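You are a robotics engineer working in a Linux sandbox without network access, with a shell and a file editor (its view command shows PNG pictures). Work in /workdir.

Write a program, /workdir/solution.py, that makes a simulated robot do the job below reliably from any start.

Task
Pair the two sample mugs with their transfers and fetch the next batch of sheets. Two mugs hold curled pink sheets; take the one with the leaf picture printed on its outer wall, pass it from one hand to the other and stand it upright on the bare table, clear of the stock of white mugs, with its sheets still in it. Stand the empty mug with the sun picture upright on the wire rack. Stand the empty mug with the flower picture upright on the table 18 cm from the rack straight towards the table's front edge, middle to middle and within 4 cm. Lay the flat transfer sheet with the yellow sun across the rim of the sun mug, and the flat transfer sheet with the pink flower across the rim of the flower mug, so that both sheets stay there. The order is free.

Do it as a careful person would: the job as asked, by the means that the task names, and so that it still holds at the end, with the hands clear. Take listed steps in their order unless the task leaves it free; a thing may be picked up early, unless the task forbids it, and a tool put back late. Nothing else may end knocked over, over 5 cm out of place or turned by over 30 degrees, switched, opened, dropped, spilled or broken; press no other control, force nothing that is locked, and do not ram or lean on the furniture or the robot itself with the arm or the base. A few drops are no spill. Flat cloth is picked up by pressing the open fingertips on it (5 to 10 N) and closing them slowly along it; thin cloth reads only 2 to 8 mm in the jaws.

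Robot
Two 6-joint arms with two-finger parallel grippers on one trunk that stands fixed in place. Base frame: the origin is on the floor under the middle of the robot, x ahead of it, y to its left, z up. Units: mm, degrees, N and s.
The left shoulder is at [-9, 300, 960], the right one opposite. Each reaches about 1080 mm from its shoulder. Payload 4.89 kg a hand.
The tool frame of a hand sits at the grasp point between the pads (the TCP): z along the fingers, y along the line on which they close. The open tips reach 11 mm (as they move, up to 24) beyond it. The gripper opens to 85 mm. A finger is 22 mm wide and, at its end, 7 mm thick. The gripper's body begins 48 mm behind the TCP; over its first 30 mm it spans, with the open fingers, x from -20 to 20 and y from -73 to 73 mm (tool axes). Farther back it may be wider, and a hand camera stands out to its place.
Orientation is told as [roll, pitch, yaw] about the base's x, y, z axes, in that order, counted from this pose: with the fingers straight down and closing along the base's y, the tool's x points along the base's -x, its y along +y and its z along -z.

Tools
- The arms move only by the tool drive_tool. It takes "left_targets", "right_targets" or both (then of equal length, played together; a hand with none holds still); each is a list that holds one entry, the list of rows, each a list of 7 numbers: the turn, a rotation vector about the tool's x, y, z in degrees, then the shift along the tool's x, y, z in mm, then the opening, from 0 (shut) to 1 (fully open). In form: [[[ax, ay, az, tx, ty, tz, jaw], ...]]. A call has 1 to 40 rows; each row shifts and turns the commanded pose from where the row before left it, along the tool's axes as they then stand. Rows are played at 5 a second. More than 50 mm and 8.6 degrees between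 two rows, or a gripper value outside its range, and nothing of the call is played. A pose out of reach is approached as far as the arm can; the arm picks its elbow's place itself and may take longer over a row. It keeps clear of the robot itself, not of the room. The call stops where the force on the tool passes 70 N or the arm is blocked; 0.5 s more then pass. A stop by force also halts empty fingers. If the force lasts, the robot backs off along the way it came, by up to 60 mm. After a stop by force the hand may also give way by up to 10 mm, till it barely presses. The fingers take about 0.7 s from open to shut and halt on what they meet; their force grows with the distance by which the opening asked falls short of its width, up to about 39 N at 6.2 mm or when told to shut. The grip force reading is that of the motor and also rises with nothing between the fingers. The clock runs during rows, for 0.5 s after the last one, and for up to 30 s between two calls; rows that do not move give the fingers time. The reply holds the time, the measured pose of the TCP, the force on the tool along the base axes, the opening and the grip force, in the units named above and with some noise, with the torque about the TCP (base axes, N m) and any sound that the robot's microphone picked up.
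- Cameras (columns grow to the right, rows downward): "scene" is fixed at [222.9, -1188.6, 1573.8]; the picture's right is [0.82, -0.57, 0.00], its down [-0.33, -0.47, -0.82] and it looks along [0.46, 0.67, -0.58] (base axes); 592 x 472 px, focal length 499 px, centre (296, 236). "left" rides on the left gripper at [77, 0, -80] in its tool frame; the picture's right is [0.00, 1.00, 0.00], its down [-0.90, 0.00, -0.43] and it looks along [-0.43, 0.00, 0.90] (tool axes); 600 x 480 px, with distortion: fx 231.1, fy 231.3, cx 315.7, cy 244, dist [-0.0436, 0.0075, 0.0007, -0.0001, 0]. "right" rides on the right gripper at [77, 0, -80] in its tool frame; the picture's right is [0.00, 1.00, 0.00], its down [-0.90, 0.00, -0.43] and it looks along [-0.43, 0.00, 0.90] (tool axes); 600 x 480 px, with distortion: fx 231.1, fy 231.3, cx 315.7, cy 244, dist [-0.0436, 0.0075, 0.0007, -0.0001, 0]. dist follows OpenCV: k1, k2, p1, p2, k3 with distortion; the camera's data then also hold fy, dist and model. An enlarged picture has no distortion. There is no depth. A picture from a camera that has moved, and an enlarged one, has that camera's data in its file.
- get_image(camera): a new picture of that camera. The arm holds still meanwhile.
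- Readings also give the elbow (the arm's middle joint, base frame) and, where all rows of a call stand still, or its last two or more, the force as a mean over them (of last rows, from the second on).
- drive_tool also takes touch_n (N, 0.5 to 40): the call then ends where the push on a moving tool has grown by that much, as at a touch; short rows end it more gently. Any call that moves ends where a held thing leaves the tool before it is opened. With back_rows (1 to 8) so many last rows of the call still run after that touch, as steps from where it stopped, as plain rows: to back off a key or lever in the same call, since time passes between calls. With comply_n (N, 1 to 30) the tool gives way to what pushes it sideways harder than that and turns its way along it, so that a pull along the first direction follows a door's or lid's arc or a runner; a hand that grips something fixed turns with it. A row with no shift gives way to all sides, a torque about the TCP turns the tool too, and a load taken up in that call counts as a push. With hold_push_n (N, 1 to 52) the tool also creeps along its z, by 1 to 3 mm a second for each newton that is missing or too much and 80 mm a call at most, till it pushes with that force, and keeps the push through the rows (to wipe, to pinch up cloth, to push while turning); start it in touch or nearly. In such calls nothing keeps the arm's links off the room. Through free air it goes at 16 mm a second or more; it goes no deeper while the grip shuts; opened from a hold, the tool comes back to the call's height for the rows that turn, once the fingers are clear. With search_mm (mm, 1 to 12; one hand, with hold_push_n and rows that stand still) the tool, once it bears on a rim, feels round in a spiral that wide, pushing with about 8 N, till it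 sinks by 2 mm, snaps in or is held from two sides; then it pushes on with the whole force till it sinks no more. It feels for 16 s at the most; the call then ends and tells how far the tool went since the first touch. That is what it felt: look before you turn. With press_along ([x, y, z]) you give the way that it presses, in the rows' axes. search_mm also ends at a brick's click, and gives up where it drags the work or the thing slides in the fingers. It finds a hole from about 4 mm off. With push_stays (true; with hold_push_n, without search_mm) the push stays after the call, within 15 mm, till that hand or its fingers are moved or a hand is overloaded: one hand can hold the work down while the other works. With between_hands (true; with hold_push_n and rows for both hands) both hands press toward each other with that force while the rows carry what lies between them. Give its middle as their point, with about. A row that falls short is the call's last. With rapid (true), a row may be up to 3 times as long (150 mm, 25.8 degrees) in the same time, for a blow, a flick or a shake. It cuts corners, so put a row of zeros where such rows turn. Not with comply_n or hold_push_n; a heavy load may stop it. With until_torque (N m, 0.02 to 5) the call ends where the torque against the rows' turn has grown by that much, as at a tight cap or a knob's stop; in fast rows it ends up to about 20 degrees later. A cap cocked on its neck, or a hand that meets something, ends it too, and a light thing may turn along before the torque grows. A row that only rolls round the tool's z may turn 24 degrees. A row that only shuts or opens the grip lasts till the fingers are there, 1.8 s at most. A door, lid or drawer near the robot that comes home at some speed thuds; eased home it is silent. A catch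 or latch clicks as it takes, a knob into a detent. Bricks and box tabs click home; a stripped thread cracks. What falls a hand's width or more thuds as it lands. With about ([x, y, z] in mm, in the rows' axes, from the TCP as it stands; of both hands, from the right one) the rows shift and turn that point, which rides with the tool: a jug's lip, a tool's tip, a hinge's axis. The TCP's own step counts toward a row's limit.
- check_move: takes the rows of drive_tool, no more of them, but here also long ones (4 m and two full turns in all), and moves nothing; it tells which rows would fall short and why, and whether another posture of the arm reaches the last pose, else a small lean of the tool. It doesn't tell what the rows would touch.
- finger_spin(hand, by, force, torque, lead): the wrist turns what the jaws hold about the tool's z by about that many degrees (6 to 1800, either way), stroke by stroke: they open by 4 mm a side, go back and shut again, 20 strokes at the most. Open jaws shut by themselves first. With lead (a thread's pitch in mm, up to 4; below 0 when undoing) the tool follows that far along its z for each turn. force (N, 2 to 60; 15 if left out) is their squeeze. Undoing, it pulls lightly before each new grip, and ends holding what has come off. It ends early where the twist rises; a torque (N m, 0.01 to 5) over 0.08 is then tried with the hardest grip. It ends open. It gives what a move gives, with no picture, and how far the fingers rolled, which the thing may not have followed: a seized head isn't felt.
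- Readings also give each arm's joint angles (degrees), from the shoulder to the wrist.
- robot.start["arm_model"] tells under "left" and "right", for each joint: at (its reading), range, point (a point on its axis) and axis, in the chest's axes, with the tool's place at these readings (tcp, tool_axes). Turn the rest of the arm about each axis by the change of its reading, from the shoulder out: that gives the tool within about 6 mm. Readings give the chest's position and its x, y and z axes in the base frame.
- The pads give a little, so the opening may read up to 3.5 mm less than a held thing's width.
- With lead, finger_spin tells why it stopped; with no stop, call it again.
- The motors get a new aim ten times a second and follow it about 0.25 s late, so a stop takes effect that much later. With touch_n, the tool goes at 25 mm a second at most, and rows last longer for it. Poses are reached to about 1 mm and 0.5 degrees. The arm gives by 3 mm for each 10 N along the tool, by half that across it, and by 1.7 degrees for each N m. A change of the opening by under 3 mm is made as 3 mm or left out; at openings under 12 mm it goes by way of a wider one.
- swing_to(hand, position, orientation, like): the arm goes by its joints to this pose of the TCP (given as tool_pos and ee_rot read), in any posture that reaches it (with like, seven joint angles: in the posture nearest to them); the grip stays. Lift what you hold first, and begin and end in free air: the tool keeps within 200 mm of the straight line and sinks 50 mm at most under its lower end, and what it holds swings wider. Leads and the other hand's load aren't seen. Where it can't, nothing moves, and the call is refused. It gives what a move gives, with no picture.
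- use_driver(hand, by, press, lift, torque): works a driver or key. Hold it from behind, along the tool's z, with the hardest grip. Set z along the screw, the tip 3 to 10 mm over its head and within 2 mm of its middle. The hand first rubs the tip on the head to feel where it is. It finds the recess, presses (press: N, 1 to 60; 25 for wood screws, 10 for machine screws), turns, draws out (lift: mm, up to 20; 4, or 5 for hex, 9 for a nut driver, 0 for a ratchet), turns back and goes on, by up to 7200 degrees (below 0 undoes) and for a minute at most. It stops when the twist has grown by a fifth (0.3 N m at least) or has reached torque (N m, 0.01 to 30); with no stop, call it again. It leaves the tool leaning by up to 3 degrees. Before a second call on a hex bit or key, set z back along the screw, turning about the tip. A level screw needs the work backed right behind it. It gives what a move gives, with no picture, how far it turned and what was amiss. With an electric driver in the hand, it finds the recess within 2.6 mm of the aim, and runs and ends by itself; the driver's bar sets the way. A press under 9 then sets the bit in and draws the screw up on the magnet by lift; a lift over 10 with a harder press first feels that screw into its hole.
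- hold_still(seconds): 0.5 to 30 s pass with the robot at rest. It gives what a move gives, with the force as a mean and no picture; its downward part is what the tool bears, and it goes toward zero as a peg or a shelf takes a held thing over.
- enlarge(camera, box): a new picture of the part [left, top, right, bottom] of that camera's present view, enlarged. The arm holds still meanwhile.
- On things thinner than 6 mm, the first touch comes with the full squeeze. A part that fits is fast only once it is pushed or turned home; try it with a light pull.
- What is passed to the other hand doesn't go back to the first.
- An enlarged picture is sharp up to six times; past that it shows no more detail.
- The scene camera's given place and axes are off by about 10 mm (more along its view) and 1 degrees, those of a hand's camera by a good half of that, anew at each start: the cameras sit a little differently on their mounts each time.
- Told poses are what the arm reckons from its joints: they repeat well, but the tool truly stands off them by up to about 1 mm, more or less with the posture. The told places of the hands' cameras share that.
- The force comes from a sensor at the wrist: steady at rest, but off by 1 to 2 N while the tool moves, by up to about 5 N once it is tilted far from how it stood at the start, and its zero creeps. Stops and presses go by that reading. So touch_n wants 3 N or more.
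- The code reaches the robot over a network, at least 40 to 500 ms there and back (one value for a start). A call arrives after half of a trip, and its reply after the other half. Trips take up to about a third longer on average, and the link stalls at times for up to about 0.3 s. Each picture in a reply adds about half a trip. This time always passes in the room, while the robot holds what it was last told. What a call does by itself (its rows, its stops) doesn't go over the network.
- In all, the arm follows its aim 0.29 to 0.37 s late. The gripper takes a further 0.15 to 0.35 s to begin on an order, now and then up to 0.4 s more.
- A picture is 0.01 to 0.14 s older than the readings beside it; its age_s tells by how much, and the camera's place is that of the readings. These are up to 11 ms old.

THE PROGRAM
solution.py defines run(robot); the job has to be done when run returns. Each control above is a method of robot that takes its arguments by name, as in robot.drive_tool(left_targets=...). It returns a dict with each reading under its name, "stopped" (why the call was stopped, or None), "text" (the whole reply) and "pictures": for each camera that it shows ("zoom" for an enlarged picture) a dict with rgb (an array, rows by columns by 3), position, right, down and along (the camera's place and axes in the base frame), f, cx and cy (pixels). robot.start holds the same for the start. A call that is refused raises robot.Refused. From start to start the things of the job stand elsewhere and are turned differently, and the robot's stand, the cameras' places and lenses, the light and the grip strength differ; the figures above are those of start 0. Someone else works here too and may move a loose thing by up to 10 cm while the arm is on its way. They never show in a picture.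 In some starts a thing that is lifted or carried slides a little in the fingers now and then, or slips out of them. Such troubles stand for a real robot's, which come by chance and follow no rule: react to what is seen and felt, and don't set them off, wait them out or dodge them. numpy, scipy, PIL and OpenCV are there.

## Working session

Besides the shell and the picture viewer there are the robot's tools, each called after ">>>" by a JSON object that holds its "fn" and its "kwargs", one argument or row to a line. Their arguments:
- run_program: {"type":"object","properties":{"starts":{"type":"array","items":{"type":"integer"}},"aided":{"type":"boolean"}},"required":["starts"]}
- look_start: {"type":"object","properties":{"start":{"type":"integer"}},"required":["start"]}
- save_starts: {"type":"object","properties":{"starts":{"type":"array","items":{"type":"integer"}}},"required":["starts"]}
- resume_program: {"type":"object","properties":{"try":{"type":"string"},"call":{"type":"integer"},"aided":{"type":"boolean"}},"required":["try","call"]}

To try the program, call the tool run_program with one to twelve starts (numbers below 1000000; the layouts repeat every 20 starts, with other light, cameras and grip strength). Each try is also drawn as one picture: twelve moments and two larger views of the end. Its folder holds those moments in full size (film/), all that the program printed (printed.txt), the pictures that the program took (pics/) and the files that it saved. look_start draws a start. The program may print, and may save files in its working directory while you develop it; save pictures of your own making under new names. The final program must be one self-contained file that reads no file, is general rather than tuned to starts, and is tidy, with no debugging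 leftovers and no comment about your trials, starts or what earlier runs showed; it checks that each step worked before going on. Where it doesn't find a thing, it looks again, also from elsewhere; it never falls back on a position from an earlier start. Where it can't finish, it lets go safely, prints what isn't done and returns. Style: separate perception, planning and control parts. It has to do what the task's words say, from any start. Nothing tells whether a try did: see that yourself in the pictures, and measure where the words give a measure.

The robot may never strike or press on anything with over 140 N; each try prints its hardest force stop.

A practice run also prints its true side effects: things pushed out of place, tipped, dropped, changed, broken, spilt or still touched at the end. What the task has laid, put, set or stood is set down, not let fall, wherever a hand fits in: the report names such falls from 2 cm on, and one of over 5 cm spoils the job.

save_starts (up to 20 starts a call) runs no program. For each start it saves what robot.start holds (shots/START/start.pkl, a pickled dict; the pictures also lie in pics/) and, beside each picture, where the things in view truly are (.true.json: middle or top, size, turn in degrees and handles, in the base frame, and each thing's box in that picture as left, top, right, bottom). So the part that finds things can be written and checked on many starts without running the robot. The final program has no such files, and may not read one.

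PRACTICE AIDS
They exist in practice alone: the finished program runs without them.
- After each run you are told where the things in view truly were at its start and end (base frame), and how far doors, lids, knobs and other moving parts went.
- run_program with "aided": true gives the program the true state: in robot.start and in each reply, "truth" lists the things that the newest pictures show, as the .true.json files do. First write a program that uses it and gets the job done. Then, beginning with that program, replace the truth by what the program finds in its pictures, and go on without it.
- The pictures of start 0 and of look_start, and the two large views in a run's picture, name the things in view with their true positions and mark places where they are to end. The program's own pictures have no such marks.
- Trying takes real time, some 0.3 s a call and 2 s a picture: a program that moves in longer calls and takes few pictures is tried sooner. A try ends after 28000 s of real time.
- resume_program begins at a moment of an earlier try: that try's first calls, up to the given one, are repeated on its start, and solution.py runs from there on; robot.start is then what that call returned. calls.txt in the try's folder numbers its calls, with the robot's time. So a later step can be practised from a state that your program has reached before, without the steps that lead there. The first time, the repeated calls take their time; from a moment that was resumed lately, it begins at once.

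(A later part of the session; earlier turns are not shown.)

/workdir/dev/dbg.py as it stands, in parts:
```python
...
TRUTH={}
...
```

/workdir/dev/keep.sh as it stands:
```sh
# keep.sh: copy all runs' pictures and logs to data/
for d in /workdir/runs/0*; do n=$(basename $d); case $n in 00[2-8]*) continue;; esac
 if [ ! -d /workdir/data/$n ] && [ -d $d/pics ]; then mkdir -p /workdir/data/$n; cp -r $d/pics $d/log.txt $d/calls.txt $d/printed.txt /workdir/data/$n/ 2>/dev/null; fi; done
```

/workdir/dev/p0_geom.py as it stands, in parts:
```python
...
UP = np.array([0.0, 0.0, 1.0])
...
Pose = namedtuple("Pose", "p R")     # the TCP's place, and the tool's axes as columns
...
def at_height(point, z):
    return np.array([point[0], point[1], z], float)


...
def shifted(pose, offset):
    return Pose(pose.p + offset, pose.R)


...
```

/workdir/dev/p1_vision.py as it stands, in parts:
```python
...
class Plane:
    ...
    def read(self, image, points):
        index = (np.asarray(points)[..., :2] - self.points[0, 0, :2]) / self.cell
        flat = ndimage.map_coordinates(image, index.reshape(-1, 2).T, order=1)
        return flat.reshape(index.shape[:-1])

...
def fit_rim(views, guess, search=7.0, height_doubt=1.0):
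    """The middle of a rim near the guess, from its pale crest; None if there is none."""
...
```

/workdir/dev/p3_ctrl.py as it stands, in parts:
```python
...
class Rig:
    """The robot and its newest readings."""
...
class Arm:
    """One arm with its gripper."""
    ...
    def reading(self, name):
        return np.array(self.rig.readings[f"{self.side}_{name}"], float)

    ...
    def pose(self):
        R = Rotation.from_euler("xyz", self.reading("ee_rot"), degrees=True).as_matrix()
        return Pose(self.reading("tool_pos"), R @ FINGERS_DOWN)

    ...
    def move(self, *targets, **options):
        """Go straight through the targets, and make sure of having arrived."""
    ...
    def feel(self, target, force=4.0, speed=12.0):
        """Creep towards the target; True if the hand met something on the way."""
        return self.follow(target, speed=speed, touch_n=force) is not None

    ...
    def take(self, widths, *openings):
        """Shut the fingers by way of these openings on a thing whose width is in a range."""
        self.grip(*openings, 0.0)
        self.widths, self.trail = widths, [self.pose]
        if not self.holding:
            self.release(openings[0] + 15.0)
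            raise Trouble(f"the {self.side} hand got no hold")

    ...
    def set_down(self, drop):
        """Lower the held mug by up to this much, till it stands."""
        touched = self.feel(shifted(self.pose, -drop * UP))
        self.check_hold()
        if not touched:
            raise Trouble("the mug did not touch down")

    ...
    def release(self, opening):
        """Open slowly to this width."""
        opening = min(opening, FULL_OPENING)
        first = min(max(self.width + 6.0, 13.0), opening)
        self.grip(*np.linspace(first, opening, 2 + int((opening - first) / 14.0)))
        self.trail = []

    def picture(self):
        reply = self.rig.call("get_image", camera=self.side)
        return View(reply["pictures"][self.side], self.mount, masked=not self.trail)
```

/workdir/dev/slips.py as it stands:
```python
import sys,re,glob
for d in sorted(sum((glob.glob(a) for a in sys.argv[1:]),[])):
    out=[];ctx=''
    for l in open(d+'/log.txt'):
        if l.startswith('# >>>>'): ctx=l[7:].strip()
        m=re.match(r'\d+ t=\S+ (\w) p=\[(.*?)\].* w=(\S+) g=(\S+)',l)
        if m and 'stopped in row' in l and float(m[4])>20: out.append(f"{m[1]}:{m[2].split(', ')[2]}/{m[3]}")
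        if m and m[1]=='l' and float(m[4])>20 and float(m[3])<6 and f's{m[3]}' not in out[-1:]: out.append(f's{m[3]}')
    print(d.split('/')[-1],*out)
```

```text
truly, at the start (base frame, mm): leaf holder mug middle [806.0, -825.0, 903.0], turned 128.0 degrees; work table top [686.0, 305.0, 760.0], turned -90.0 degrees; sun mug middle [647.0, -360.0, 808.0], turned 0.0 degrees; cooling rack top [768.0, -166.0, 780.0], turned -90.0 degrees; sun transfer sheet middle [470.0, -350.0, 760.0], its own corners [[419.0, -311.0, 760.0], [428.0, -399.0, 760.0], [521.0, -389.0, 760.0], [512.0, -301.0, 760.0]], 100% lying open; flower mug middle [847.0, -360.0, 808.0], turned 0.0 degrees; flower transfer sheet middle [460.0, -210.0, 760.0], its own corners [[420.0, -160.0, 760.0], [407.0, -247.0, 760.0], [500.0, -260.0, 760.0], [513.0, -173.0, 760.0]], 100% lying open; blank mug middle [474.0, -781.0, 808.0], turned -138.0 degrees; blank mug middle [463.0, -865.0, 808.0], turned -121.0 degrees; blank mug middle [484.0, -696.0, 808.0], turned -49.0 degrees; wire cooling rack middle [768.0, -166.0, 770.0], turned -90.0 degrees; tape strip middle [583.0, -776.0, 934.0], its own corners [[569.0, -753.0, 932.0], [560.0, -761.0, 932.0], [596.0, -799.0, 937.0], [604.0, -791.0, 937.0]], 100% lying open; blank mug middle [482.0, -611.0, 808.0], turned -53.0 degrees; blank mug middle [481.0, -942.0, 808.0], turned -128.0 degrees; tape strip middle [615.0, -811.0, 951.0], its own corners [[605.0, -791.0, 937.0], [596.0, -799.0, 937.0], [625.0, -830.0, 966.0], [634.0, -822.0, 966.0]], 100% lying open
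truly, at the end (base frame, mm): leaf holder mug middle [812.0, 125.0, 808.0], turned -66.0 degrees; work table top [686.0, 305.0, 760.0], turned -90.0 degrees; sun mug middle [783.0, -166.0, 828.0], turned 4.0 degrees; cooling rack top [768.0, -166.0, 780.0], turned -90.0 degrees; sun transfer sheet middle [764.0, -165.0, 876.0], its own corners [[703.0, -144.0, 874.0], [738.0, -224.0, 875.0], [824.0, -187.0, 875.0], [790.0, -106.0, 875.0]], 100% lying open; flower mug middle [603.0, -164.0, 808.0], turned 0.0 degrees; flower transfer sheet middle [583.0, -162.0, 856.0], its own corners [[523.0, -141.0, 854.0], [558.0, -222.0, 855.0], [644.0, -184.0, 855.0], [609.0, -103.0, 855.0]], 100% lying open; blank mug middle [510.0, -507.0, 808.0], turned 44.0 degrees; blank mug middle [592.0, -493.0, 808.0], turned 45.0 degrees; blank mug middle [675.0, -479.0, 808.0], turned 39.0 degrees; wire cooling rack middle [768.0, -166.0, 770.0], turned -90.0 degrees; blank mug middle [584.0, -575.0, 808.0], turned 44.0 degrees; blank mug middle [482.0, -611.0, 808.0], turned -53.0 degrees; blank mug middle [733.0, -502.0, 808.0], turned -131.0 degrees; blank mug middle [643.0, -586.0, 808.0], turned -128.0 degrees; leaf transfer sheet middle [794.0, 156.0, 814.0], its own corners [[773.0, 125.0, 768.0], [830.0, 166.0, 767.0], [831.0, 165.0, 861.0], [773.0, 125.0, 862.0]], 6% lying open
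truly, parts that move: tape roll turns from 0 (shut) to 360 (open) degrees: 3.3 at the start, 3.3 to 3.3 on the way, 3.3 at the end; brown gift box lid turns from 0 (shut) to 125 (open) degrees: -0 at the start, -0 to -0 on the way, -0 at the end
The job is done.

start 1105: the program ran to its end; ended at 357 s after 155 calls; force stops 0; side effects: none; picture: runs/013_start1105/film.png
truly, at the start (base frame, mm): leaf holder mug middle [806.0, -775.0, 903.0], turned 128.0 degrees; work table top [686.0, 355.0, 760.0], turned -90.0 degrees; sun mug middle [647.0, -310.0, 808.0], turned 0.0 degrees; cooling rack top [756.0, -93.0, 780.0], turned -90.0 degrees; sun transfer sheet middle [470.0, -300.0, 760.0], its own corners [[419.0, -261.0, 760.0], [428.0, -349.0, 760.0], [521.0, -339.0, 760.0], [512.0, -251.0, 760.0]], 100% lying open; flower mug middle [851.0, -294.0, 808.0], turned 59.0 degrees; flower transfer sheet middle [460.0, -160.0, 760.0], its own corners [[420.0, -110.0, 760.0], [407.0, -197.0, 760.0], [500.0, -210.0, 760.0], [513.0, -123.0, 760.0]], 100% lying open; tape strip middle [583.0, -726.0, 934.0], its own corners [[569.0, -703.0, 932.0], [560.0, -711.0, 932.0], [596.0, -749.0, 937.0], [604.0, -741.0, 937.0]], 100% lying open; tape strip middle [615.0, -761.0, 951.0], its own corners [[605.0, -741.0, 937.0], [596.0, -749.0, 937.0], [625.0, -780.0, 966.0], [634.0, -772.0, 966.0]], 100% lying open; blank mug middle [474.0, -731.0, 808.0], turned -138.0 degrees; blank mug middle [484.0, -646.0, 808.0], turned -49.0 degrees; tape strip middle [645.0, -793.0, 967.0], its own corners [[634.0, -772.0, 966.0], [625.0, -781.0, 966.0], [655.0, -813.0, 962.0], [664.0, -805.0, 962.0]], 100% lying open; blank mug middle [463.0, -815.0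, 808.0], turned -121.0 degrees; blank mug middle [624.0, -656.0, 903.0], turned 123.0 degrees; tape dispenser middle [628.0, -774.0, 894.0], turned -47.0 degrees; tape roll middle [642.0, -790.0, 920.0], turned to 3.3 degrees (shut 0.0, open 360.0)
truly, at the end (base frame, mm): leaf holder mug middle [796.0, 203.0, 808.0], turned -59.0 degrees; work table top [686.0, 355.0, 760.0], turned -90.0 degrees; sun mug middle [773.0, -93.0, 828.0], turned 1.0 degrees; cooling rack top [756.0, -93.0, 780.0], turned -90.0 degrees; sun transfer sheet middle [754.0, -92.0, 876.0], its own corners [[694.0, -71.0, 875.0], [729.0, -151.0, 875.0], [815.0, -113.0, 875.0], [780.0, -33.0, 875.0]], 100% lying open; flower mug middle [594.0, -90.0, 808.0], turned 3.0 degrees; flower transfer sheet middle [574.0, -89.0, 856.0], its own corners [[512.0, -71.0, 854.0], [551.0, -149.0, 855.0], [635.0, -107.0, 855.0], [596.0, -29.0, 855.0]], 100% lying open; blank mug middle [510.0, -457.0, 808.0], turned 44.0 degrees; blank mug middle [592.0, -443.0, 808.0], turned 45.0 degrees; blank mug middle [675.0, -429.0, 808.0], turned 39.0 degrees; blank mug middle [584.0, -525.0, 808.0], turned 44.0 degrees; blank mug middle [482.0, -561.0, 808.0], turned -53.0 degrees; leaf transfer sheet middle [775.0, 233.0, 814.0], its own corners [[757.0, 199.0, 767.0], [810.0, 246.0, 767.0], [810.0, 246.0, 861.0], [757.0, 199.0, 861.0]], 6% lying open; leaf transfer sheet middle [780.0, 230.0, 814.0], its own corners [[758.0, 199.0, 767.0], [816.0, 239.0, 767.0], [817.0, 238.0, 861.0], [757.0, 199.0, 861.0]], 5% lying open; blank mug middle [643.0, -536.0, 808.0], turned -128.0 degrees; blank mug middle [733.0, -452.0, 808.0], turned -131.0 degrees
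truly, parts that move: tape roll turns from 0 (shut) to 360 (open) degrees: 3.3 at the start, 3.3 to 3.3 on the way, 3.3 at the end
The job is done.

start 1126: the program ran to its end; ended at 335 s after 155 calls; force stops 0; side effects: none; picture: runs/013_start1126/film.png
truly, at the start (base frame, mm): leaf holder mug middle [806.0, -775.0, 903.0], turned 128.0 degrees; work table top [686.0, 355.0, 760.0], turned -90.0 degrees; sun mug middle [647.0, -310.0, 808.0], turned 0.0 degrees; cooling rack top [741.0, -109.0, 780.0], turned -90.0 degrees; sun transfer sheet middle [470.0, -300.0, 760.0], its own corners [[419.0, -261.0, 760.0], [428.0, -349.0, 760.0], [521.0, -339.0, 760.0], [512.0, -251.0, 760.0]], 100% lying open; flower mug middle [847.0, -310.0, 808.0], turned 0.0 degrees; flower transfer sheet middle [460.0, -160.0, 760.0], its own corners [[420.0, -110.0, 760.0], [407.0, -197.0, 760.0], [500.0, -210.0, 760.0], [513.0, -123.0, 760.0]], 100% lying open; blank mug middle [648.0, -600.0, 903.0], turned -45.0 degrees; blank mug middle [592.0, -443.0, 808.0], turned 45.0 degrees; blank mug middle [675.0, -429.0, 808.0], turned 39.0 degrees; blank mug middle [727.0, -617.0, 903.0], turned -59.0 degrees; blank mug middle [584.0, -525.0, 808.0], turned 44.0 degrees; blank mug middle [510.0, -457.0, 808.0], turned 44.0 degrees; blank mug middle [643.0, -536.0, 808.0], turned -128.0 degrees; blank mug middle [803.0, -524.0, 903.0], turned -60.0 degrees; blank mug middle [624.0, -656.0, 903.0], turned 123.0 degrees
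truly, at the end (base frame, mm): leaf holder mug middle [794.0, 185.0, 808.0], turned -60.0 degrees; work table top [686.0, 355.0, 760.0], turned -90.0 degrees; sun mug middle [757.0, -112.0, 828.0], turned -1.0 degrees; cooling rack top [741.0, -109.0, 780.0], turned -90.0 degrees; sun transfer sheet middle [737.0, -111.0, 876.0], its own corners [[676.0, -90.0, 874.0], [712.0, -170.0, 875.0], [798.0, -132.0, 875.0], [762.0, -51.0, 875.0]], 100% lying open; flower mug middle [577.0, -109.0, 808.0], turned 0.0 degrees; flower transfer sheet middle [557.0, -108.0, 856.0], its own corners [[496.0, -86.0, 855.0], [531.0, -167.0, 855.0], [618.0, -130.0, 855.0], [583.0, -49.0, 855.0]], 100% lying open; blank mug middle [510.0, -457.0, 808.0], turned 44.0 degrees; blank mug middle [592.0, -443.0, 808.0], turned 45.0 degrees; blank mug middle [675.0, -429.0, 808.0], turned 39.0 degrees; blank mug middle [584.0, -525.0, 808.0], turned 44.0 degrees; blank mug middle [482.0, -561.0, 808.0], turned -53.0 degrees; blank mug middle [643.0, -536.0, 808.0], turned -128.0 degrees; wire cooling rack middle [741.0, -109.0, 770.0], turned -90.0 degrees; blank mug middle [733.0, -452.0, 808.0], turned -131.0 degrees; leaf transfer sheet middle [774.0, 215.0, 814.0], its own corners [[755.0, 182.0, 767.0], [809.0, 227.0, 767.0], [810.0, 226.0, 861.0], [755.0, 182.0, 861.0]], 6% lying open
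truly, parts that move: tape roll turns from 0 (shut) to 360 (open) degrees: 3.3 at the start, 3.3 to 3.3 on the way, 3.3 at the end
The job is done.
```

```bash
cd /workdir && bash dev/keep.sh
echo == 299; grep -v get_image data/013_start299/log.txt | sed -n '/lift_leaf/,/survey/p' | head -24 | cut -c1-260
echo == 1000; grep -v get_image data/013_start1000/log.txt | sed -n '/stand_leaf/,$p' | head -44 | cut -c1-200
echo == 278; grep -v get_image data/013_start278/log.txt | tail -52 | head -14| cut -c1-200; grep -n -B8 -A3 "rack is not seen" data/013_start278/log.txt | cut -c1-200
```

```text
== 299
# >>>> lift_leaf_mug
22 t=53.6 r p=[869.0, -836.6, 1027.3] r=[-0.4, 27.7, 158.9] F=[-1.0, 0.5, -1.2] M=[-0.08, -0.16, 0.01] w=85.1 g=0.0 
23 t=55.7 r p=[869.3, -837.4, 979.1] r=[0.0, 28.0, 159.1] F=[-1.4, 0.1, -0.5] M=[0.0, -0.16, 0.03] w=85.1 g=0.1 
# fit_rim (array([ 868.4, -836.6,  950. ]), 'guess', array([ 868.6, -836.7,  951.4]))
25 t=59.0 r p=[868.3, -837.2, 939.7] r=[0.0, 28.0, 159.1] F=[-1.1, 0.3, -1.6] M=[-0.05, -0.21, 0.01] w=85.1 g=0.1 
26 t=60.5 r p=[868.3, -837.0, 939.9] r=[0.0, 28.1, 159.1] F=[-0.99, 0.35, -1.48] M=[-0.02, -0.18, 0.02] w=78.3 g=32.7 
27 t=62.8 r p=[867.5, -837.4, 961.2] r=[0.0, 28.1, 159.1] F=[-1.7, 0.9, -0.8] M=[-0.14, -0.23, -0.05] w=78.3 g=31.8 
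28 t=65.3 r p=[869.4, -836.3, 1063.4] r=[0.0, 28.1, 158.6] F=[-1.2, 1.0, -5.0] M=[-0.14, -0.24, -0.05] w=78.3 g=31.4 
29 t=68.2 r p=[756.6, -526.9, 1063.1] r=[0.2, 28.3, -150.5] F=[-1.7, 0.8, -1.1] M=[-0.04, -0.29, -0.12] w=45.5 g=2.1 ['stopped in row 11 (right hand): the held thing left the tool; the commanded pose is now the measured one']
# !!!! lift_leaf_mug the right hand did not reach [555.0, 40.0, 1065.0]: stopped in row 11 (right hand): the held thing left the tool; the commanded pose is now the measured one
# !!!! fetch_leaf_mug the right hand did not reach [555.0, 40.0, 1065.0]: stopped in row 11 (right hand): the held thing left the tool; the commanded pose is now the measured one
# >>>> clear_hands
30 t=70.3 r p=[756.6, -526.8, 1063.3] r=[0.2, 28.3, -150.5] F=[-1.69, 0.78, -1.14] M=[-0.05, -0.3, -0.13] w=75.7 g=0.1 
# >>>> survey
== 1000
# >>>> stand_leaf_mug
41 t=100.4 l p=[678.3, 89.3, 829.0] r=[0.4, 74.9, 137.1] F=[-5.1, 2.7, -2.0] M=[-0.27, -0.41, 0.21] w=79.7 g=37.1 
42 t=102.5 l p=[786.8, 140.1, 829.3] r=[0.4, 75.0, 147.3] F=[-4.6, 2.3, -1.3] M=[-0.2, -0.33, 0.06] w=79.7 g=37.4 
43 t=106.8 l p=[787.7, 139.4, 796.3] r=[1.0, 75.1, 148.0] F=[-4.7, 2.2, -1.0] M=[-0.31, -0.3, 0.09] w=79.4 g=37.3 ["stopped in row 18 (left hand): the force on the tool changed by as much as was asked
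44 t=109.2 l p=[786.6, 139.5, 795.1] r=[1.0, 75.1, 148.0] F=[-4.62, 2.27, -1.29] M=[-0.19, -0.31, 0.06] w=85.1 g=0.0 
45 t=112.0 l p=[736.2, 172.8, 796.0] r=[0.9, 75.1, 147.9] F=[-4.5, 2.9, -1.5] M=[-0.22, -0.34, 0.01] w=85.1 g=0.0 
46 t=113.9 l p=[736.6, 172.7, 915.7] r=[0.9, 75.1, 147.9] F=[-4.1, 2.5, -1.7] M=[-0.23, -0.38, 0.03] w=85.1 g=0.0 
48 t=117.9 l p=[559.6, 410.0, 1059.8] r=[75.1, 0.0, -98.0] F=[-2.7, 1.0, -0.5] M=[-0.07, -0.19, -0.09] w=85.1 g=0.0 
# !!!! stand_leaf_mug the leaf mug does not stand where it was put
# !!!! fetch_leaf_mug the leaf mug does not stand where it was put
# >>>> clear_hands
# >>>> survey
49 t=122.1 r p=[559.9, -299.9, 1080.3] r=[-0.2, 0.3, 0.0] F=[0.2, 0.0, 0.0] M=[-0.01, 0.03, -0.01] w=85.1 g=0.0 
51 t=125.7 r p=[560.3, -330.5, 1029.5] r=[-0.3, -0.4, 80.1] F=[-0.1, -0.1, 0.6] M=[0.01, 0.01, 0.02] w=85.1 g=0.0 
53 t=129.5 r p=[770.4, -200.0, 1039.4] r=[-0.1, -9.9, -0.4] F=[0.2, -0.5, 0.2] M=[0.04, 0.04, -0.01] w=85.1 g=0.1 
55 t=132.9 r p=[657.9, 109.8, 1049.3] r=[0.0, 0.0, -29.5] F=[0.3, -0.7, -0.2] M=[0.1, 0.03, 0.01] w=85.1 g=0.0 
57 t=136.3 r p=[558.6, -200.0, 1010.7] r=[0.1, 15.0, -90.2] F=[-0.4, -0.8, -0.7] M=[0.15, -0.09, 0.02] w=85.1 g=0.1 
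59 t=139.3 r p=[480.3, -260.2, 1000.2] r=[0.1, 19.9, -139.9] F=[-0.3, -0.6, -0.9] M=[0.09, -0.09, 0.03] w=85.1 g=0.1 
# find_front_edge Edge(point=array([ 327. , -257. ,  760.7]), inward=np.float64(-0.06627240639618587))
# find_rack (array([ 750. , -162. ,  781.2]), 0.0)
# find_sheets {'flower': (array([ 461.2, -260.4,  760.7]), -8.0), 'sun': (array([ 471.1, -400.4,  760.7]), 6.0)}
# find_printed ('sun', Mug(rim=array([ 630. , -410. ,  856.2]), strength=0.7951945066452026, handle=None), [{'sun': 302, 'flower': 0, 'leaf': 0}])
# find_handle -3.0
# find_printed ('flower', Mug(rim=array([ 844. , -390. ,  856.2]), strength=0.8085488677024841, handle=None), [{'sun': 142, 'flower': 957, 'leaf': 0}])
# find_handle -24.0
# >>>> fetch_leaf_mug
# find_holders [(array([790. , 140. , 856.2]), 0.69, 0.034)]
61 t=150.1 r p=[957.6, -6.9, 1000.8] r=[-0.3, 35.9, -127.7] F=[-0.4, -0.8, -1.4] M=[0.17, -0.19, 0.06] w=85.1 g=0.2 
# find_printed ('leaf', Mug(rim=array([790. , 140. , 856.2]), strength=0.6947813034057617, handle=None), [{'sun': 0, 'flower': 0, 'leaf': 361}])
63 t=152.9 r p=[760.3, 68.9, 1001.8] r=[0.2, -0.1, -112.6] F=[0.0, -0.8, -0.3] M=[0.12, 0.01, 0.01] w=85.1 g=0.0 
# fit_rim (array([790.6, 140.9, 856.4]), 'guess', array([790. , 140. , 856.2]))
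# find_handle -57.0
# >>>> retake_leaf_mug
# !!!! retake_leaf_mug the right arm has no way to [520.0, -220.0, 1060.0]
# !!!! fetch_leaf_mug the right arm has no way to [520.0, -220.0, 1060.0]
# >>>> clear_hands
# >>>> survey
# !!!! survey the right arm has no way to [560.0, -300.0, 1080.0]
# >>>> clear_hands
# >>>> survey
# !!!! survey the right arm has no way to [560.0, -300.0, 1080.0]
# >>>> clear_hands
# >>>> survey
# !!!! survey the right arm has no way to [560.0, -300.0, 1080.0]
== 278
# >>>> slide_to_edge sun
143 t=334.0 r p=[547.4, -300.1, 998.7] r=[0.3, -0.1, 0.1] F=[0.5, 0.2, 0.4] M=[-0.01, 0.09, 0.01] w=85.3 g=0.1 
# find_sheets {'sun': (array([ 470.3, -299.5,  759.9]), 6.0)}
145 t=337.5 r p=[489.6, -297.4, 839.8] r=[-0.2, 0.1, 5.8] F=[0.8, -0.1, 0.8] M=[0.01, 0.11, 0.02] w=85.3 g=0.0 
# find_sheets {'sun': (array([ 470.5, -299.6,  759.9]), 6.0)}
147 t=340.1 r p=[490.2, -297.7, 795.5] r=[-0.2, 0.1, 5.8] F=[-0.7, -0.1, 0.6] M=[0.02, -0.1, 0.01] w=42.5 g=0.0 
148 t=342.6 r p=[490.2, -297.6, 783.1] r=[-0.1, 0.1, 6.3] F=[0.0, -0.1, 0.5] M=[0.01, 0.0, 0.0] w=42.5 g=0.0 ["stopped in row 9 (right hand): the force on the tool changed by as much as was asked; the
149 t=347.4 r p=[357.7, -199.9, 783.0] r=[0.2, 0.0, 0.1] F=[0.5, -0.8, 2.8] M=[-0.01, 0.03, 0.03] w=42.5 g=0.9 
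150 t=349.3 r p=[357.7, -200.2, 801.8] r=[0.3, 0.1, 0.1] F=[0.4, -0.3, -0.8] M=[0.06, 0.06, 0.01] w=42.5 g=0.0 
151 t=352.3 r p=[464.1, -200.1, 910.1] r=[0.0, -0.2, -0.1] F=[0.1, -0.3, 0.3] M=[0.03, 0.02, 0.01] w=85.3 g=0.0 
# find_sheets {'sun': (array([ 337.6, -199.4,  759.9]), -0.2)}
153 t=356.9 r p=[789.3, 17.3, 999.4] r=[-0.1, 0.1, -60.2] F=[-0.6, -0.8, 0.0] M=[0.12, -0.08, 0.01] w=85.3 g=0.1 
# fit_rim (array([750.2,  84.4, 873.4]), 'guess', array([750.3,  84.2, 875.9]))
# find_handle 3.0
82-55 t=132.8 r p=[593.6, -309.8, 889.5] r=[0.4, -0.1, -90.0] F=[-0.71, -0.23, 0.53] M=[0.04, -0.11, 0.01] w=38.4 g=0.1 
83-56 t=135.8 r p=[591.8, -309.1, 847.0] r=[0.0, 0.2, -90.0] F=[0.6, 0.0, 0.0] M=[-0.01, 0.07, 0.01] w=38.4 g=0.1 
84-57 t=138.2 r p=[592.0, -309.2, 847.1] r=[0.0, 0.2, -89.9] F=[0.56, -0.28, 0.17] M=[-0.04, 0.02, 0.01] w=6.1 g=21.3 
85-58 t=140.2 r p=[592.7, -308.6, 890.9] r=[-0.2, -0.1, -89.9] F=[-0.1, -0.5, -3.3] M=[0.07, 0.13, 0.01] w=6.1 g=20.8 
86-59 t=141.4 r p=[592.7, -292.3, 890.5] r=[-0.2, -0.1, -89.9] F=[-0.2, -1.0, -4.1] M=[0.13, 0.1, 0.0] w=6.1 g=21.3 
87-60 t=145.6 r p=[713.0, 86.3, 891.4] r=[0.4, 0.1, -90.0] F=[-0.2, 0.2, -3.0] M=[-0.04, 0.11, 0.0] w=6.1 g=21.3 
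88-61 get_image {'camera': 'right'}
89-# find_rack None
90:# !!!! move_mug the rack is not seen
91-# >>>> clear_hands
92-62 t=153.5 r p=[590.8, -308.7, 870.4] r=[-0.4, 0.2, -90.1] F=[-0.1, 0.0, -4.0] M=[0.01, 0.12, 0.01] w=6.1 g=21.0 
93-63 t=156.8 r p=[590.1, -308.5, 847.2] r=[-0.2, 0.2, -90.1] F=[0.1, 0.0, -1.2] M=[0.0, 0.03, 0.0] w=6.1 g=21.6 ["stopped in row 13 (right hand): the force on the tool changed by as much as was asked
```

View /workdir/runs/013_start299/film.png

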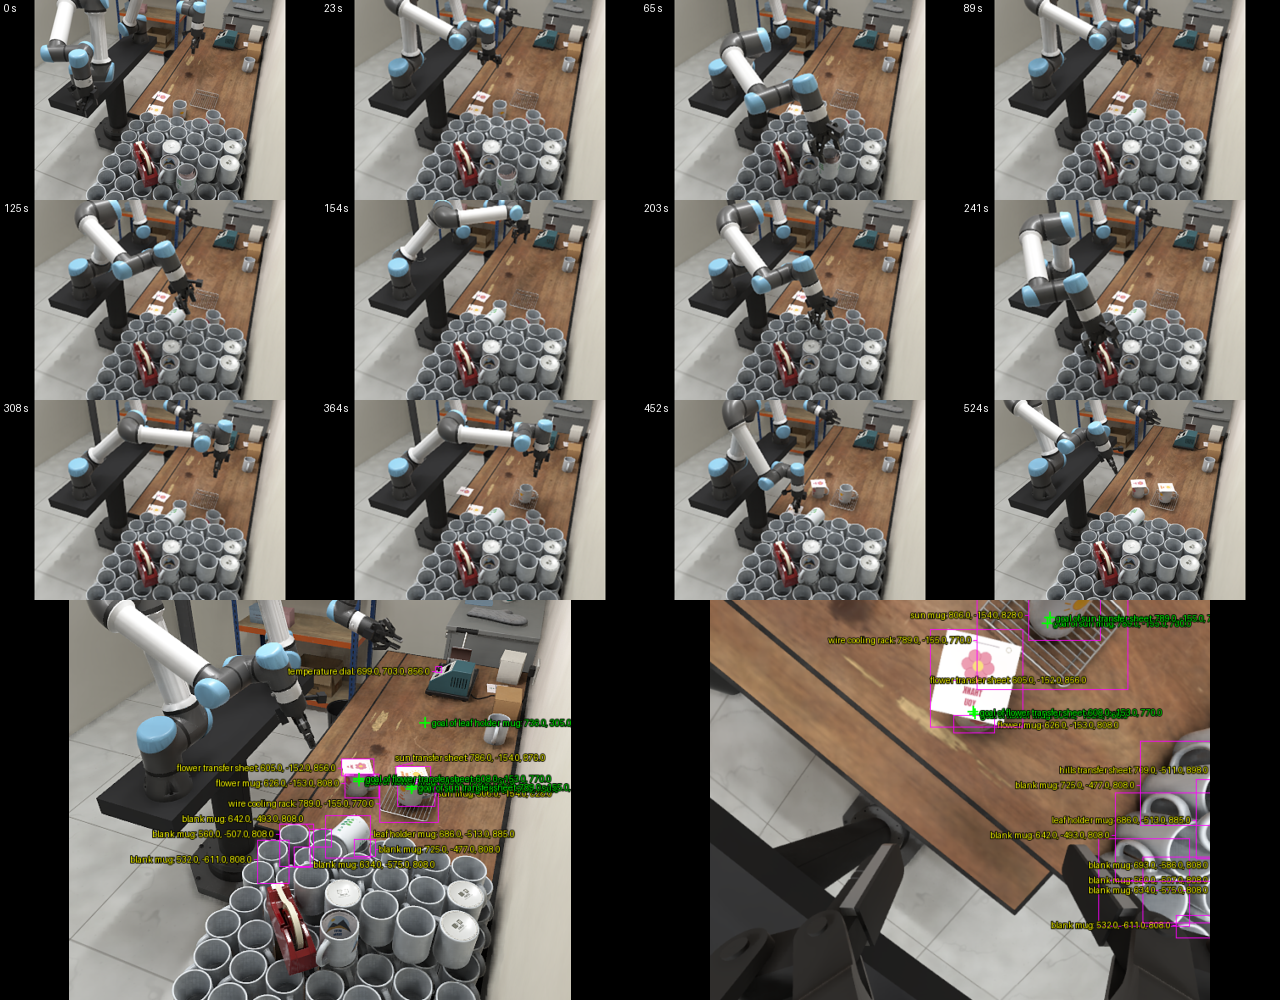

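```bash
cd /workdir && ls runs/013_start299/film; python3 - <<'EOF'
import glob,re,numpy as np
for d in sorted(glob.glob('data/0*_start*')):
    L=open(d+'/log.txt').read().split('\n')
    R=[];
    for i,l in enumerate(L):
        k=re.match(r'\d+ t=(\S+) r p=(\[.*?\]) r=(\[.*?\]) F=(\[.*?\]) M=(\[.*?\]) w=(\S+) g=(\S+)',l)
        if k: R.append((i,float(k[1]),eval(k[2]),eval(k[4]),float(k[6]),float(k[7])))
    j=[n for n,r in enumerate(R) if 70<r[4]<83 and r[5]>10]
    if not j: continue
    j=j[0]
    f0=R[j][3][2]
    h=[l for l in L[R[j][0]:] if l.startswith('# fit_rim (array')][:2]
    off=[]
    ih=[i for i,l in enumerate(L) if 'hand_over' in l]
    if ih:
        last=None
        for l in L[ih[0]-1:ih[0]+14]:
            k=re.match(r'\d+ t=(\S+) r p=(\[.*?\])',l)
            if k: last=np.array(eval(k[2]))
            k=re.match(r'# fit_rim \(array\((\[.*?\])\)',l)
            if k and last is not None: off.append((np.array(eval(k[1]))-last-[0,0,12]).round(1).tolist())
    print(d[5:],'w',[r[4] for r in R[j:j+4]],'g',R[j][5],'dF',[round(r[3][2]-f0,1) for r in R[j+1:j+3]],off)
EOF
```

```text
00_0s.png
01_23s.png
02_65s.png
03_89s.png
04_125s.png
05_154s.png
06_203s.png
07_241s.png
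08_308s.png
09_364s.png
10_452s.png
11_524s.png
009_start0 w [79.7, 79.7, 79.7, 79.7] g 39.0 dF [-4.0, -4.2] [[-0.5, -0.3, 0.6], [-0.5, -0.8, 1.7]]
010_start1 w [79.2, 79.2, 79.2, 79.2] g 17.7 dF [-3.5, -4.3] [[0.1, -0.3, -0.7], [0.5, -0.3, -1.1]]
010_start10 w [79.2, 79.2, 79.2, 79.2] g 26.1 dF [-4.1, -4.0] [[0.4, -0.6, -2.2], [0.4, -0.9, -2.4]]
010_start2 w [79.6, 79.6, 79.6, 79.6] g 33.4 dF [-3.9, -4.3] [[1.0, -0.4, -1.3], [1.1, -0.7, -1.0]]
010_start3 w [79.1, 79.1, 79.1, 79.1] g 26.4 dF [-4.2, -4.1] [[1.2, -0.9, -1.2], [0.8, -1.6, -0.3]]
010_start4 w [78.8, 78.8, 78.8, 78.8] g 28.8 dF [-4.2, -4.2] [[2.0, -2.3, -2.2], [1.8, -2.3, -2.5]]
010_start8 w [79.0, 79.0, 79.0, 79.0] g 23.9 dF [-3.4, -4.5] [[-0.9, -0.1, 1.3], [-0.3, 0.1, -0.8]]
011_start111 w [79.2, 79.2, 79.2, 79.2] g 36.5 dF [-3.6, -3.5] []
011_start132 w [79.1, 79.1, 79.1, 79.1] g 37.4 dF [-4.4, -3.8] [[1.1, -1.8, -0.8]]
011_start153 w [79.6, 79.6, 79.6, 79.2] g 37.4 dF [-4.4, -4.3] [[-0.3, -1.9, -13.4], [-0.2, -1.9, -13.4]]
011_start174 w [79.2, 79.2, 79.2, 79.2] g 27.2 dF [-4.2, -4.0] [[-0.7, -0.3, -1.7], [-0.4, 0.0, -1.3]]
011_start25 w [79.2, 79.2, 79.2, 79.2] g 34.7 dF [-5.0, -4.6] [[-0.9, -0.2, -1.9], [-0.7, -0.5, -1.3]]
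011_start46 w [79.2, 79.2, 79.2, 79.2] g 23.8 dF [-4.2, -4.1] [[2.2, -2.7, -6.0], [2.8, -2.4, -6.0]]
011_start67 w [79.7, 79.7, 79.7, 79.7] g 23.6 dF [-4.3, -4.0] []
011_start89 w [79.7, 79.7, 79.7, 79.7] g 35.7 dF [-4.5, -4.0] [[0.5, -0.4, -0.7], [0.4, -0.8, -0.5]]
012_start215 w [79.2, 79.2, 78.8, 78.0] g 23.9 dF [-4.5, -4.0] [[0.2, -0.3, -4.4], [0.3, -0.6, -4.3]]
012_start236 w [79.5, 79.5, 79.5, 79.2] g 34.5 dF [-4.2, -3.4] [[1.6, -2.4, -5.4], [1.3, -2.3, -5.9]]
012_start257 w [79.1, 79.1, 79.1, 79.1] g 42.6 dF [-3.8, -4.0] [[1.1, 0.3, -0.6], [1.2, 0.6, 0.3]]
013_start1000 w [79.7, 79.7, 79.7, 79.7] g 37.2 dF [-4.0, -3.9] [[1.0, -0.2, 0.0], [1.4, -0.1, -0.2]]
013_start1021 w [79.2, 79.2, 79.2, 79.2] g 29.4 dF [-4.0, -4.0] [[0.0, 0.3, -1.0], [-0.2, 0.3, -2.1]]
013_start1042 w [79.0, 79.0, 79.0, 79.0] g 22.6 dF [-4.5, -4.2] [[-0.3, -0.8, -0.4], [-0.4, -1.1, -0.9]]
013_start1063 w [79.2, 79.2, 79.2, 79.2] g 32.5 dF [-4.5, -4.8] [[0.9, -0.3, 0.0], [1.3, -0.7, -0.2]]
013_start1084 w [79.2, 79.2, 79.2, 78.4] g 35.4 dF [-3.8, -4.1] [[0.3, -0.6, -5.0], [0.5, -0.8, -4.8]]
013_start1105 w [78.5, 78.5, 78.5, 78.5] g 42.3 dF [-3.8, -3.6] [[-1.1, 1.0, 0.4], [-0.7, 1.0, -0.3]]
013_start1126 w [78.4, 78.4, 78.4, 78.4] g 43.4 dF [-4.4, -4.6] [[0.5, -0.1, -3.0], [0.4, -0.4, -3.2]]
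013_start278 w [78.5, 78.5, 78.5, 78.5] g 21.7 dF [-4.0, -3.8] [[0.5, 1.0, -1.2], [0.7, 0.7, -1.0]]
013_start299 w [78.3, 78.3, 78.3, 45.5] g 32.7 dF [0.7, -3.5] []
013_start327 w [79.2, 79.2, 79.2, 78.0] g 41.3 dF [-3.7, -3.9] [[-0.4, 0.5, -3.2], [-0.3, 0.9, -3.7]]
013_start354 w [79.6, 79.6, 79.6, 79.6] g 31.5 dF [-3.3, -4.1] [[-1.3, 0.6, -1.0], [-1.0, 0.7, -0.4]]
013_start368 w [79.2, 78.5, 78.5, 78.5] g 35.0 dF [-4.9, -4.5] [[1.2, -1.0, -2.7], [1.2, -0.5, -2.9]]
```

```bash
cd /workdir && python3 - <<'EOF'
import cv2
a=cv2.imread('runs/013_start299/film/02_65s.png');print(a.shape)
h,w=a.shape[:2]
c=a[int(h*.5):h,int(w*.5):w]
cv2.imwrite('v/a.png',cv2.resize(c,None,fx=3.5,fy=3.5,interpolation=cv2.INTER_CUBIC))
EOF
sed -n 20,32p runs/013_start299/calls.txt | cut -c1-200
```

```text
(400, 640, 3)
20 51.0 s drive_tool
21 51.0 s get_image
22 53.6 s drive_tool
23 55.7 s drive_tool
24 55.8 s get_image
25 59.0 s drive_tool
26 60.5 s drive_tool
27 62.8 s drive_tool
28 65.3 s drive_tool
29 68.2 s drive_tool
30 70.3 s drive_tool
31 75.6 s drive_tool
32 75.7 s get_image
```

View /workdir/v/a.png

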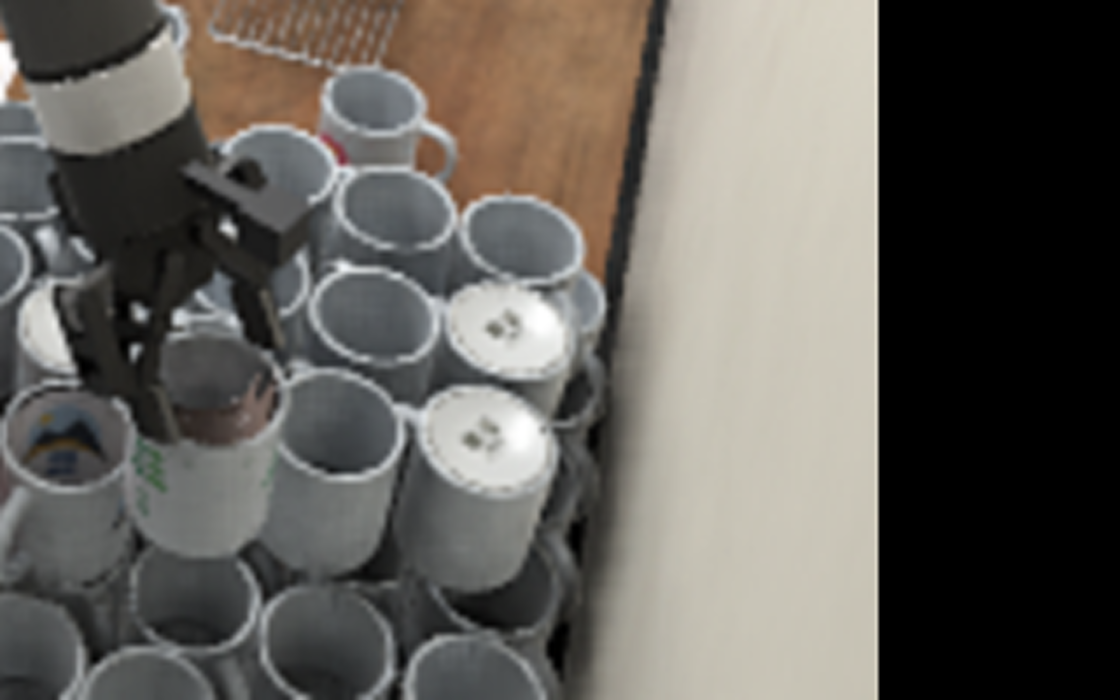

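```bash
cd /workdir && python3 dev/slips.py 'data/01[23]*_start*' | cut -c1-150; cat > dev/e8.py <<'EOF'
def run(robot):
    rig=Rig(robot);a=Arm(rig,'right');a.opening=0.;a.widths=(72,83.5);a.trail=[a.pose]
    def show(tag):
        v=a.picture();t=TRUTH.get('leaf holder mug')
        g=a.pose.p+12*UP
        r=[fit_rim([v],g-s*UP,height_doubt=20.) for s in(0,8,16,24)]
        print(tag,rig.readings['time'],a.pose.p,'F',a.reading('wrist_force'),'w',a.width,t and (t['foot_top_z'],t['tilt'],round(t['foot_top_z'][1]-g[2],1)),[None if x is None else round(x[2]-g[2],1) for x in r])
    a.feel(shifted(a.pose,20*UP),force=14.,speed=20.);show('lift')
    a.set_down(30);show('down')
    a.release(85.)
    a.move(Pose(at_height(a.pose.p,939.9),a.pose.R),speed=20)
    a.take((72,83.5),70.);show('regrip')
    a.feel(shifted(a.pose,20*UP),force=14.,speed=20.);show('lift')
    for i in range(3):
        a.move(shifted(a.pose,35*UP),speed=80);show('up')
    for i in range(4):
        a.move(shifted(a.pose,(-1)**i*np.array([0,-100.,0])),speed=170);show('side')
EOF
cat dev/p0_geom.py dev/p1_vision.py dev/p2_kin.py dev/p2_plan.py dev/p3_ctrl.py dev/dbg.py dev/e8.py > solution.py
```

```text
012_start215 l:798.2/78.0 r:875.5/6.0 r:852.0/6.0 s1.3
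012_start236 l:794.2/79.2 r:866.3/6.0 r:846.7/6.0 s1.2
012_start257 l:795.8/78.9 r:867.7/5.5 r:848.1/6.0 s1.2
013_start1000 l:796.3/79.4
013_start1021 l:795.1/78.8 r:867.5/6.1 r:847.4/6.1 s1.1
013_start1042 l:795.5/78.7 r:867.3/6.1 r:848.8/6.1 s1.5 s1.1
013_start1063 l:795.1/78.8 r:865.3/5.6 r:846.8/5.6 s1.2
013_start1084 l:795.5/78.1 r:874.2/5.1 r:848.5/6.1 s1.3
013_start1105 l:794.8/78.5 r:866.1/6.1 r:846.2/5.8 s1.1
013_start1126 l:793.7/78.4 r:867.7/5.6 r:848.1/6.0 s1.2
013_start278 l:794.4/78.5 r:847.2/6.1 r:867.7/5.4 r:847.7/6.1 s1.7
013_start299 r:867.3/5.5 r:849.4/5.9 s1.1
013_start327 l:796.2/78.0 r:868.8/6.0 r:848.1/5.6 s1.2
013_start354 l:795.9/79.2 r:867.4/6.1 r:847.3/6.1 s1.1
013_start368 l:799.1/78.0 r:876.2/6.0 r:848.3/6.0 s1.2
```

>>> {"fn": "resume_program", "kwargs": {
  "try": "013_start299",
  "call": 26,
  "aided": true
}}

```text
start 299: the program ran to its end; ended at 86 s after 24 calls; force stops 0; side effects: holder mug a is still touched; picture: runs/014_start299/film.png
truly, at the start (base frame, mm): leaf holder mug middle [856.0, -825.0, 903.0], turned 128.0 degrees; work table top [736.0, 305.0, 760.0], turned -90.0 degrees; sun mug middle [685.0, -330.0, 808.0], turned 75.0 degrees; cooling rack top [789.0, -155.0, 780.0], turned -90.0 degrees; sun transfer sheet middle [520.0, -350.0, 760.0], its own corners [[469.0, -311.0, 760.0], [478.0, -399.0, 760.0], [571.0, -389.0, 760.0], [562.0, -301.0, 760.0]], 100% lying open; flower mug middle [897.0, -360.0, 808.0], turned 0.0 degrees; flower transfer sheet middle [510.0, -210.0, 760.0], its own corners [[470.0, -160.0, 760.0], [457.0, -247.0, 760.0], [550.0, -260.0, 760.0], [563.0, -173.0, 760.0]], 100% lying open; blank mug middle [534.0, -696.0, 808.0], turned -49.0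 degrees; blank mug middle [524.0, -781.0, 808.0], turned -138.0 degrees; blank mug middle [532.0, -611.0, 808.0], turned -53.0 degrees; blank mug middle [513.0, -865.0, 808.0], turned -121.0 degrees; tape strip middle [633.0, -776.0, 934.0], its own corners [[619.0, -753.0, 932.0], [610.0, -761.0, 932.0], [646.0, -799.0, 937.0], [654.0, -791.0, 937.0]], 100% lying open; blank mug middle [601.0, -652.0, 808.0], turned 118.0 degrees; wire cooling rack middle [789.0, -155.0, 770.0], turned -90.0 degrees; tape strip middle [665.0, -811.0, 951.0], its own corners [[655.0, -791.0, 937.0], [646.0, -799.0, 937.0], [675.0, -830.0, 966.0], [684.0, -822.0, 966.0]], 100% lying open; blank mug middle [630.0, -763.0, 808.0], turned -45.0 degrees
truly, at the end (base frame, mm): leaf holder mug middle [858.0, -826.0, 1024.0], turned 125.0 degrees; work table top [736.0, 305.0, 760.0], turned -90.0 degrees; sun mug middle [685.0, -330.0, 808.0], turned 75.0 degrees; cooling rack top [789.0, -155.0, 780.0], turned -90.0 degrees; sun transfer sheet middle [520.0, -350.0, 760.0], its own corners [[469.0, -311.0, 760.0], [478.0, -399.0, 760.0], [571.0, -389.0, 760.0], [562.0, -301.0, 760.0]], 100% lying open; flower mug middle [897.0, -360.0, 808.0], turned 0.0 degrees; flower transfer sheet middle [510.0, -210.0, 760.0], its own corners [[470.0, -160.0, 760.0], [457.0, -247.0, 760.0], [550.0, -260.0, 760.0], [563.0, -173.0, 760.0]], 100% lying open; hills transfer sheet middle [873.0, -845.0, 1031.0], its own corners [[888.0, -810.0, 984.0], [840.0, -862.0, 983.0], [839.0, -861.0, 1077.0], [887.0, -810.0, 1078.0]], 6% lying open; leaf transfer sheet middle [876.0, -851.0, 1031.0], its own corners [[897.0, -819.0, 984.0], [841.0, -862.0, 983.0], [839.0, -862.0, 1077.0], [896.0, -819.0,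 1078.0]], 6% lying open; leaf transfer sheet middle [882.0, -854.0, 1031.0], its own corners [[898.0, -819.0, 984.0], [848.0, -869.0, 984.0], [846.0, -868.0, 1078.0], [897.0, -819.0, 1078.0]], 5% lying open; hills transfer sheet middle [781.0, -806.0, 910.0], its own corners [[755.0, -834.0, 863.0], [819.0, -803.0, 863.0], [819.0, -803.0, 957.0], [755.0, -833.0, 957.0]], 5% lying open; hills holder mug middle [783.0, -837.0, 903.0], turned -106.0 degrees; tape strip middle [719.0, -869.0, 944.0], its own corners [[714.0, -855.0, 961.0], [705.0, -863.0, 961.0], [721.0, -879.0, 923.0], [730.0, -871.0, 923.0]], 66% lying open; tape strip middle [695.0, -843.0, 967.0], its own corners [[684.0, -822.0, 966.0], [675.0, -831.0, 966.0], [705.0, -863.0, 962.0], [714.0, -855.0, 962.0]], 100% lying open; blank mug middle [840.0, -728.0, 903.0], turned 125.0 degrees; blank mug middle [921.0, -740.0, 903.0], turned 122.0 degrees
truly, parts that move: temperature dial turns from -55 (shut) to 55 (open) degrees: -0 at the start, -0 to -0 on the way, -0 at the end; tape roll turns from 0 (shut) to 360 (open) degrees: 3.3 at the start, 3.3 to 3.3 on the way, 3.3 at the end
lift 62.8 [ 867.6 -837.4  961.3] F [-1.7  0.9 -0.8] w 78.3 ([855.0, 952.0], 1, np.float64(-21.3)) [np.float64(2.3), np.float64(-8.7), np.float64(-8.7), None]
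down 64.2 [ 867.5 -837.4  961.4] F [-0.8  1.1 -2.4] w 78.3 ([855.0, 952.0], 1, np.float64(-21.4)) [None, np.float64(-8.8), np.float64(-8.8), np.float64(-19.7)]
regrip 69.6 [ 868.2 -837.1  940.2] F [-1.2  0.4  1.4] w 78.3 ([855.0, 951.0], 0, np.float64(-1.2)) [None, None, None, None]
lift 71.8 [ 868.2 -837.1  959.6] F [-1.   0.6 -4.6] w 78.3 ([875.0, 971.0], 0, np.float64(-0.6)) [None, None, None, None]
up 73.5 [ 868.1 -837.5  994.6] F [-1.6  0.4 -5.2] w 78.3 ([910.0, 1005.0], 0, np.float64(-1.6)) [None, np.float64(1.4), None, None]
up 75.1 [ 867.7 -837.1 1029.7] F [-1.1  1.  -5.1] w 78.3 ([945.0, 1040.0], 0, np.float64(-1.7)) [None, np.float64(-4.5), np.float64(-6.4), None]
up 76.9 [ 868.1 -836.7 1063.7] F [-1.4  0.8 -5.1] w 78.1 ([975.0, 1072.0], 1, np.float64(-3.7)) [np.float64(9.0), None, None, None]
side 78.9 [ 867.  -937.5 1063.5] F [-1.3  0.3 -5.1] w 78.1 ([975.0, 1073.0], 1, np.float64(-2.5)) [np.float64(9.5), None, np.float64(-10.7), None]
side 80.7 [ 867.8 -837.1 1064.4] F [-1.1  0.5 -4.3] w 78.1 ([975.0, 1073.0], 1, np.float64(-3.4)) [np.float64(9.4), np.float64(-7.5), None, None]
side 83.5 [ 867.5 -937.  1064.4] F [-1.   1.1 -4.9] w 78.1 ([975.0, 1073.0], 1, np.float64(-3.4)) [np.float64(9.2), None, None, None]
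side 86.3 [ 867.5 -837.5 1064.6] F [-1.1  0.9 -5. ] w 78.1 ([975.0, 1073.0], 1, np.float64(-3.6)) [np.float64(9.0), None, None, None]
```

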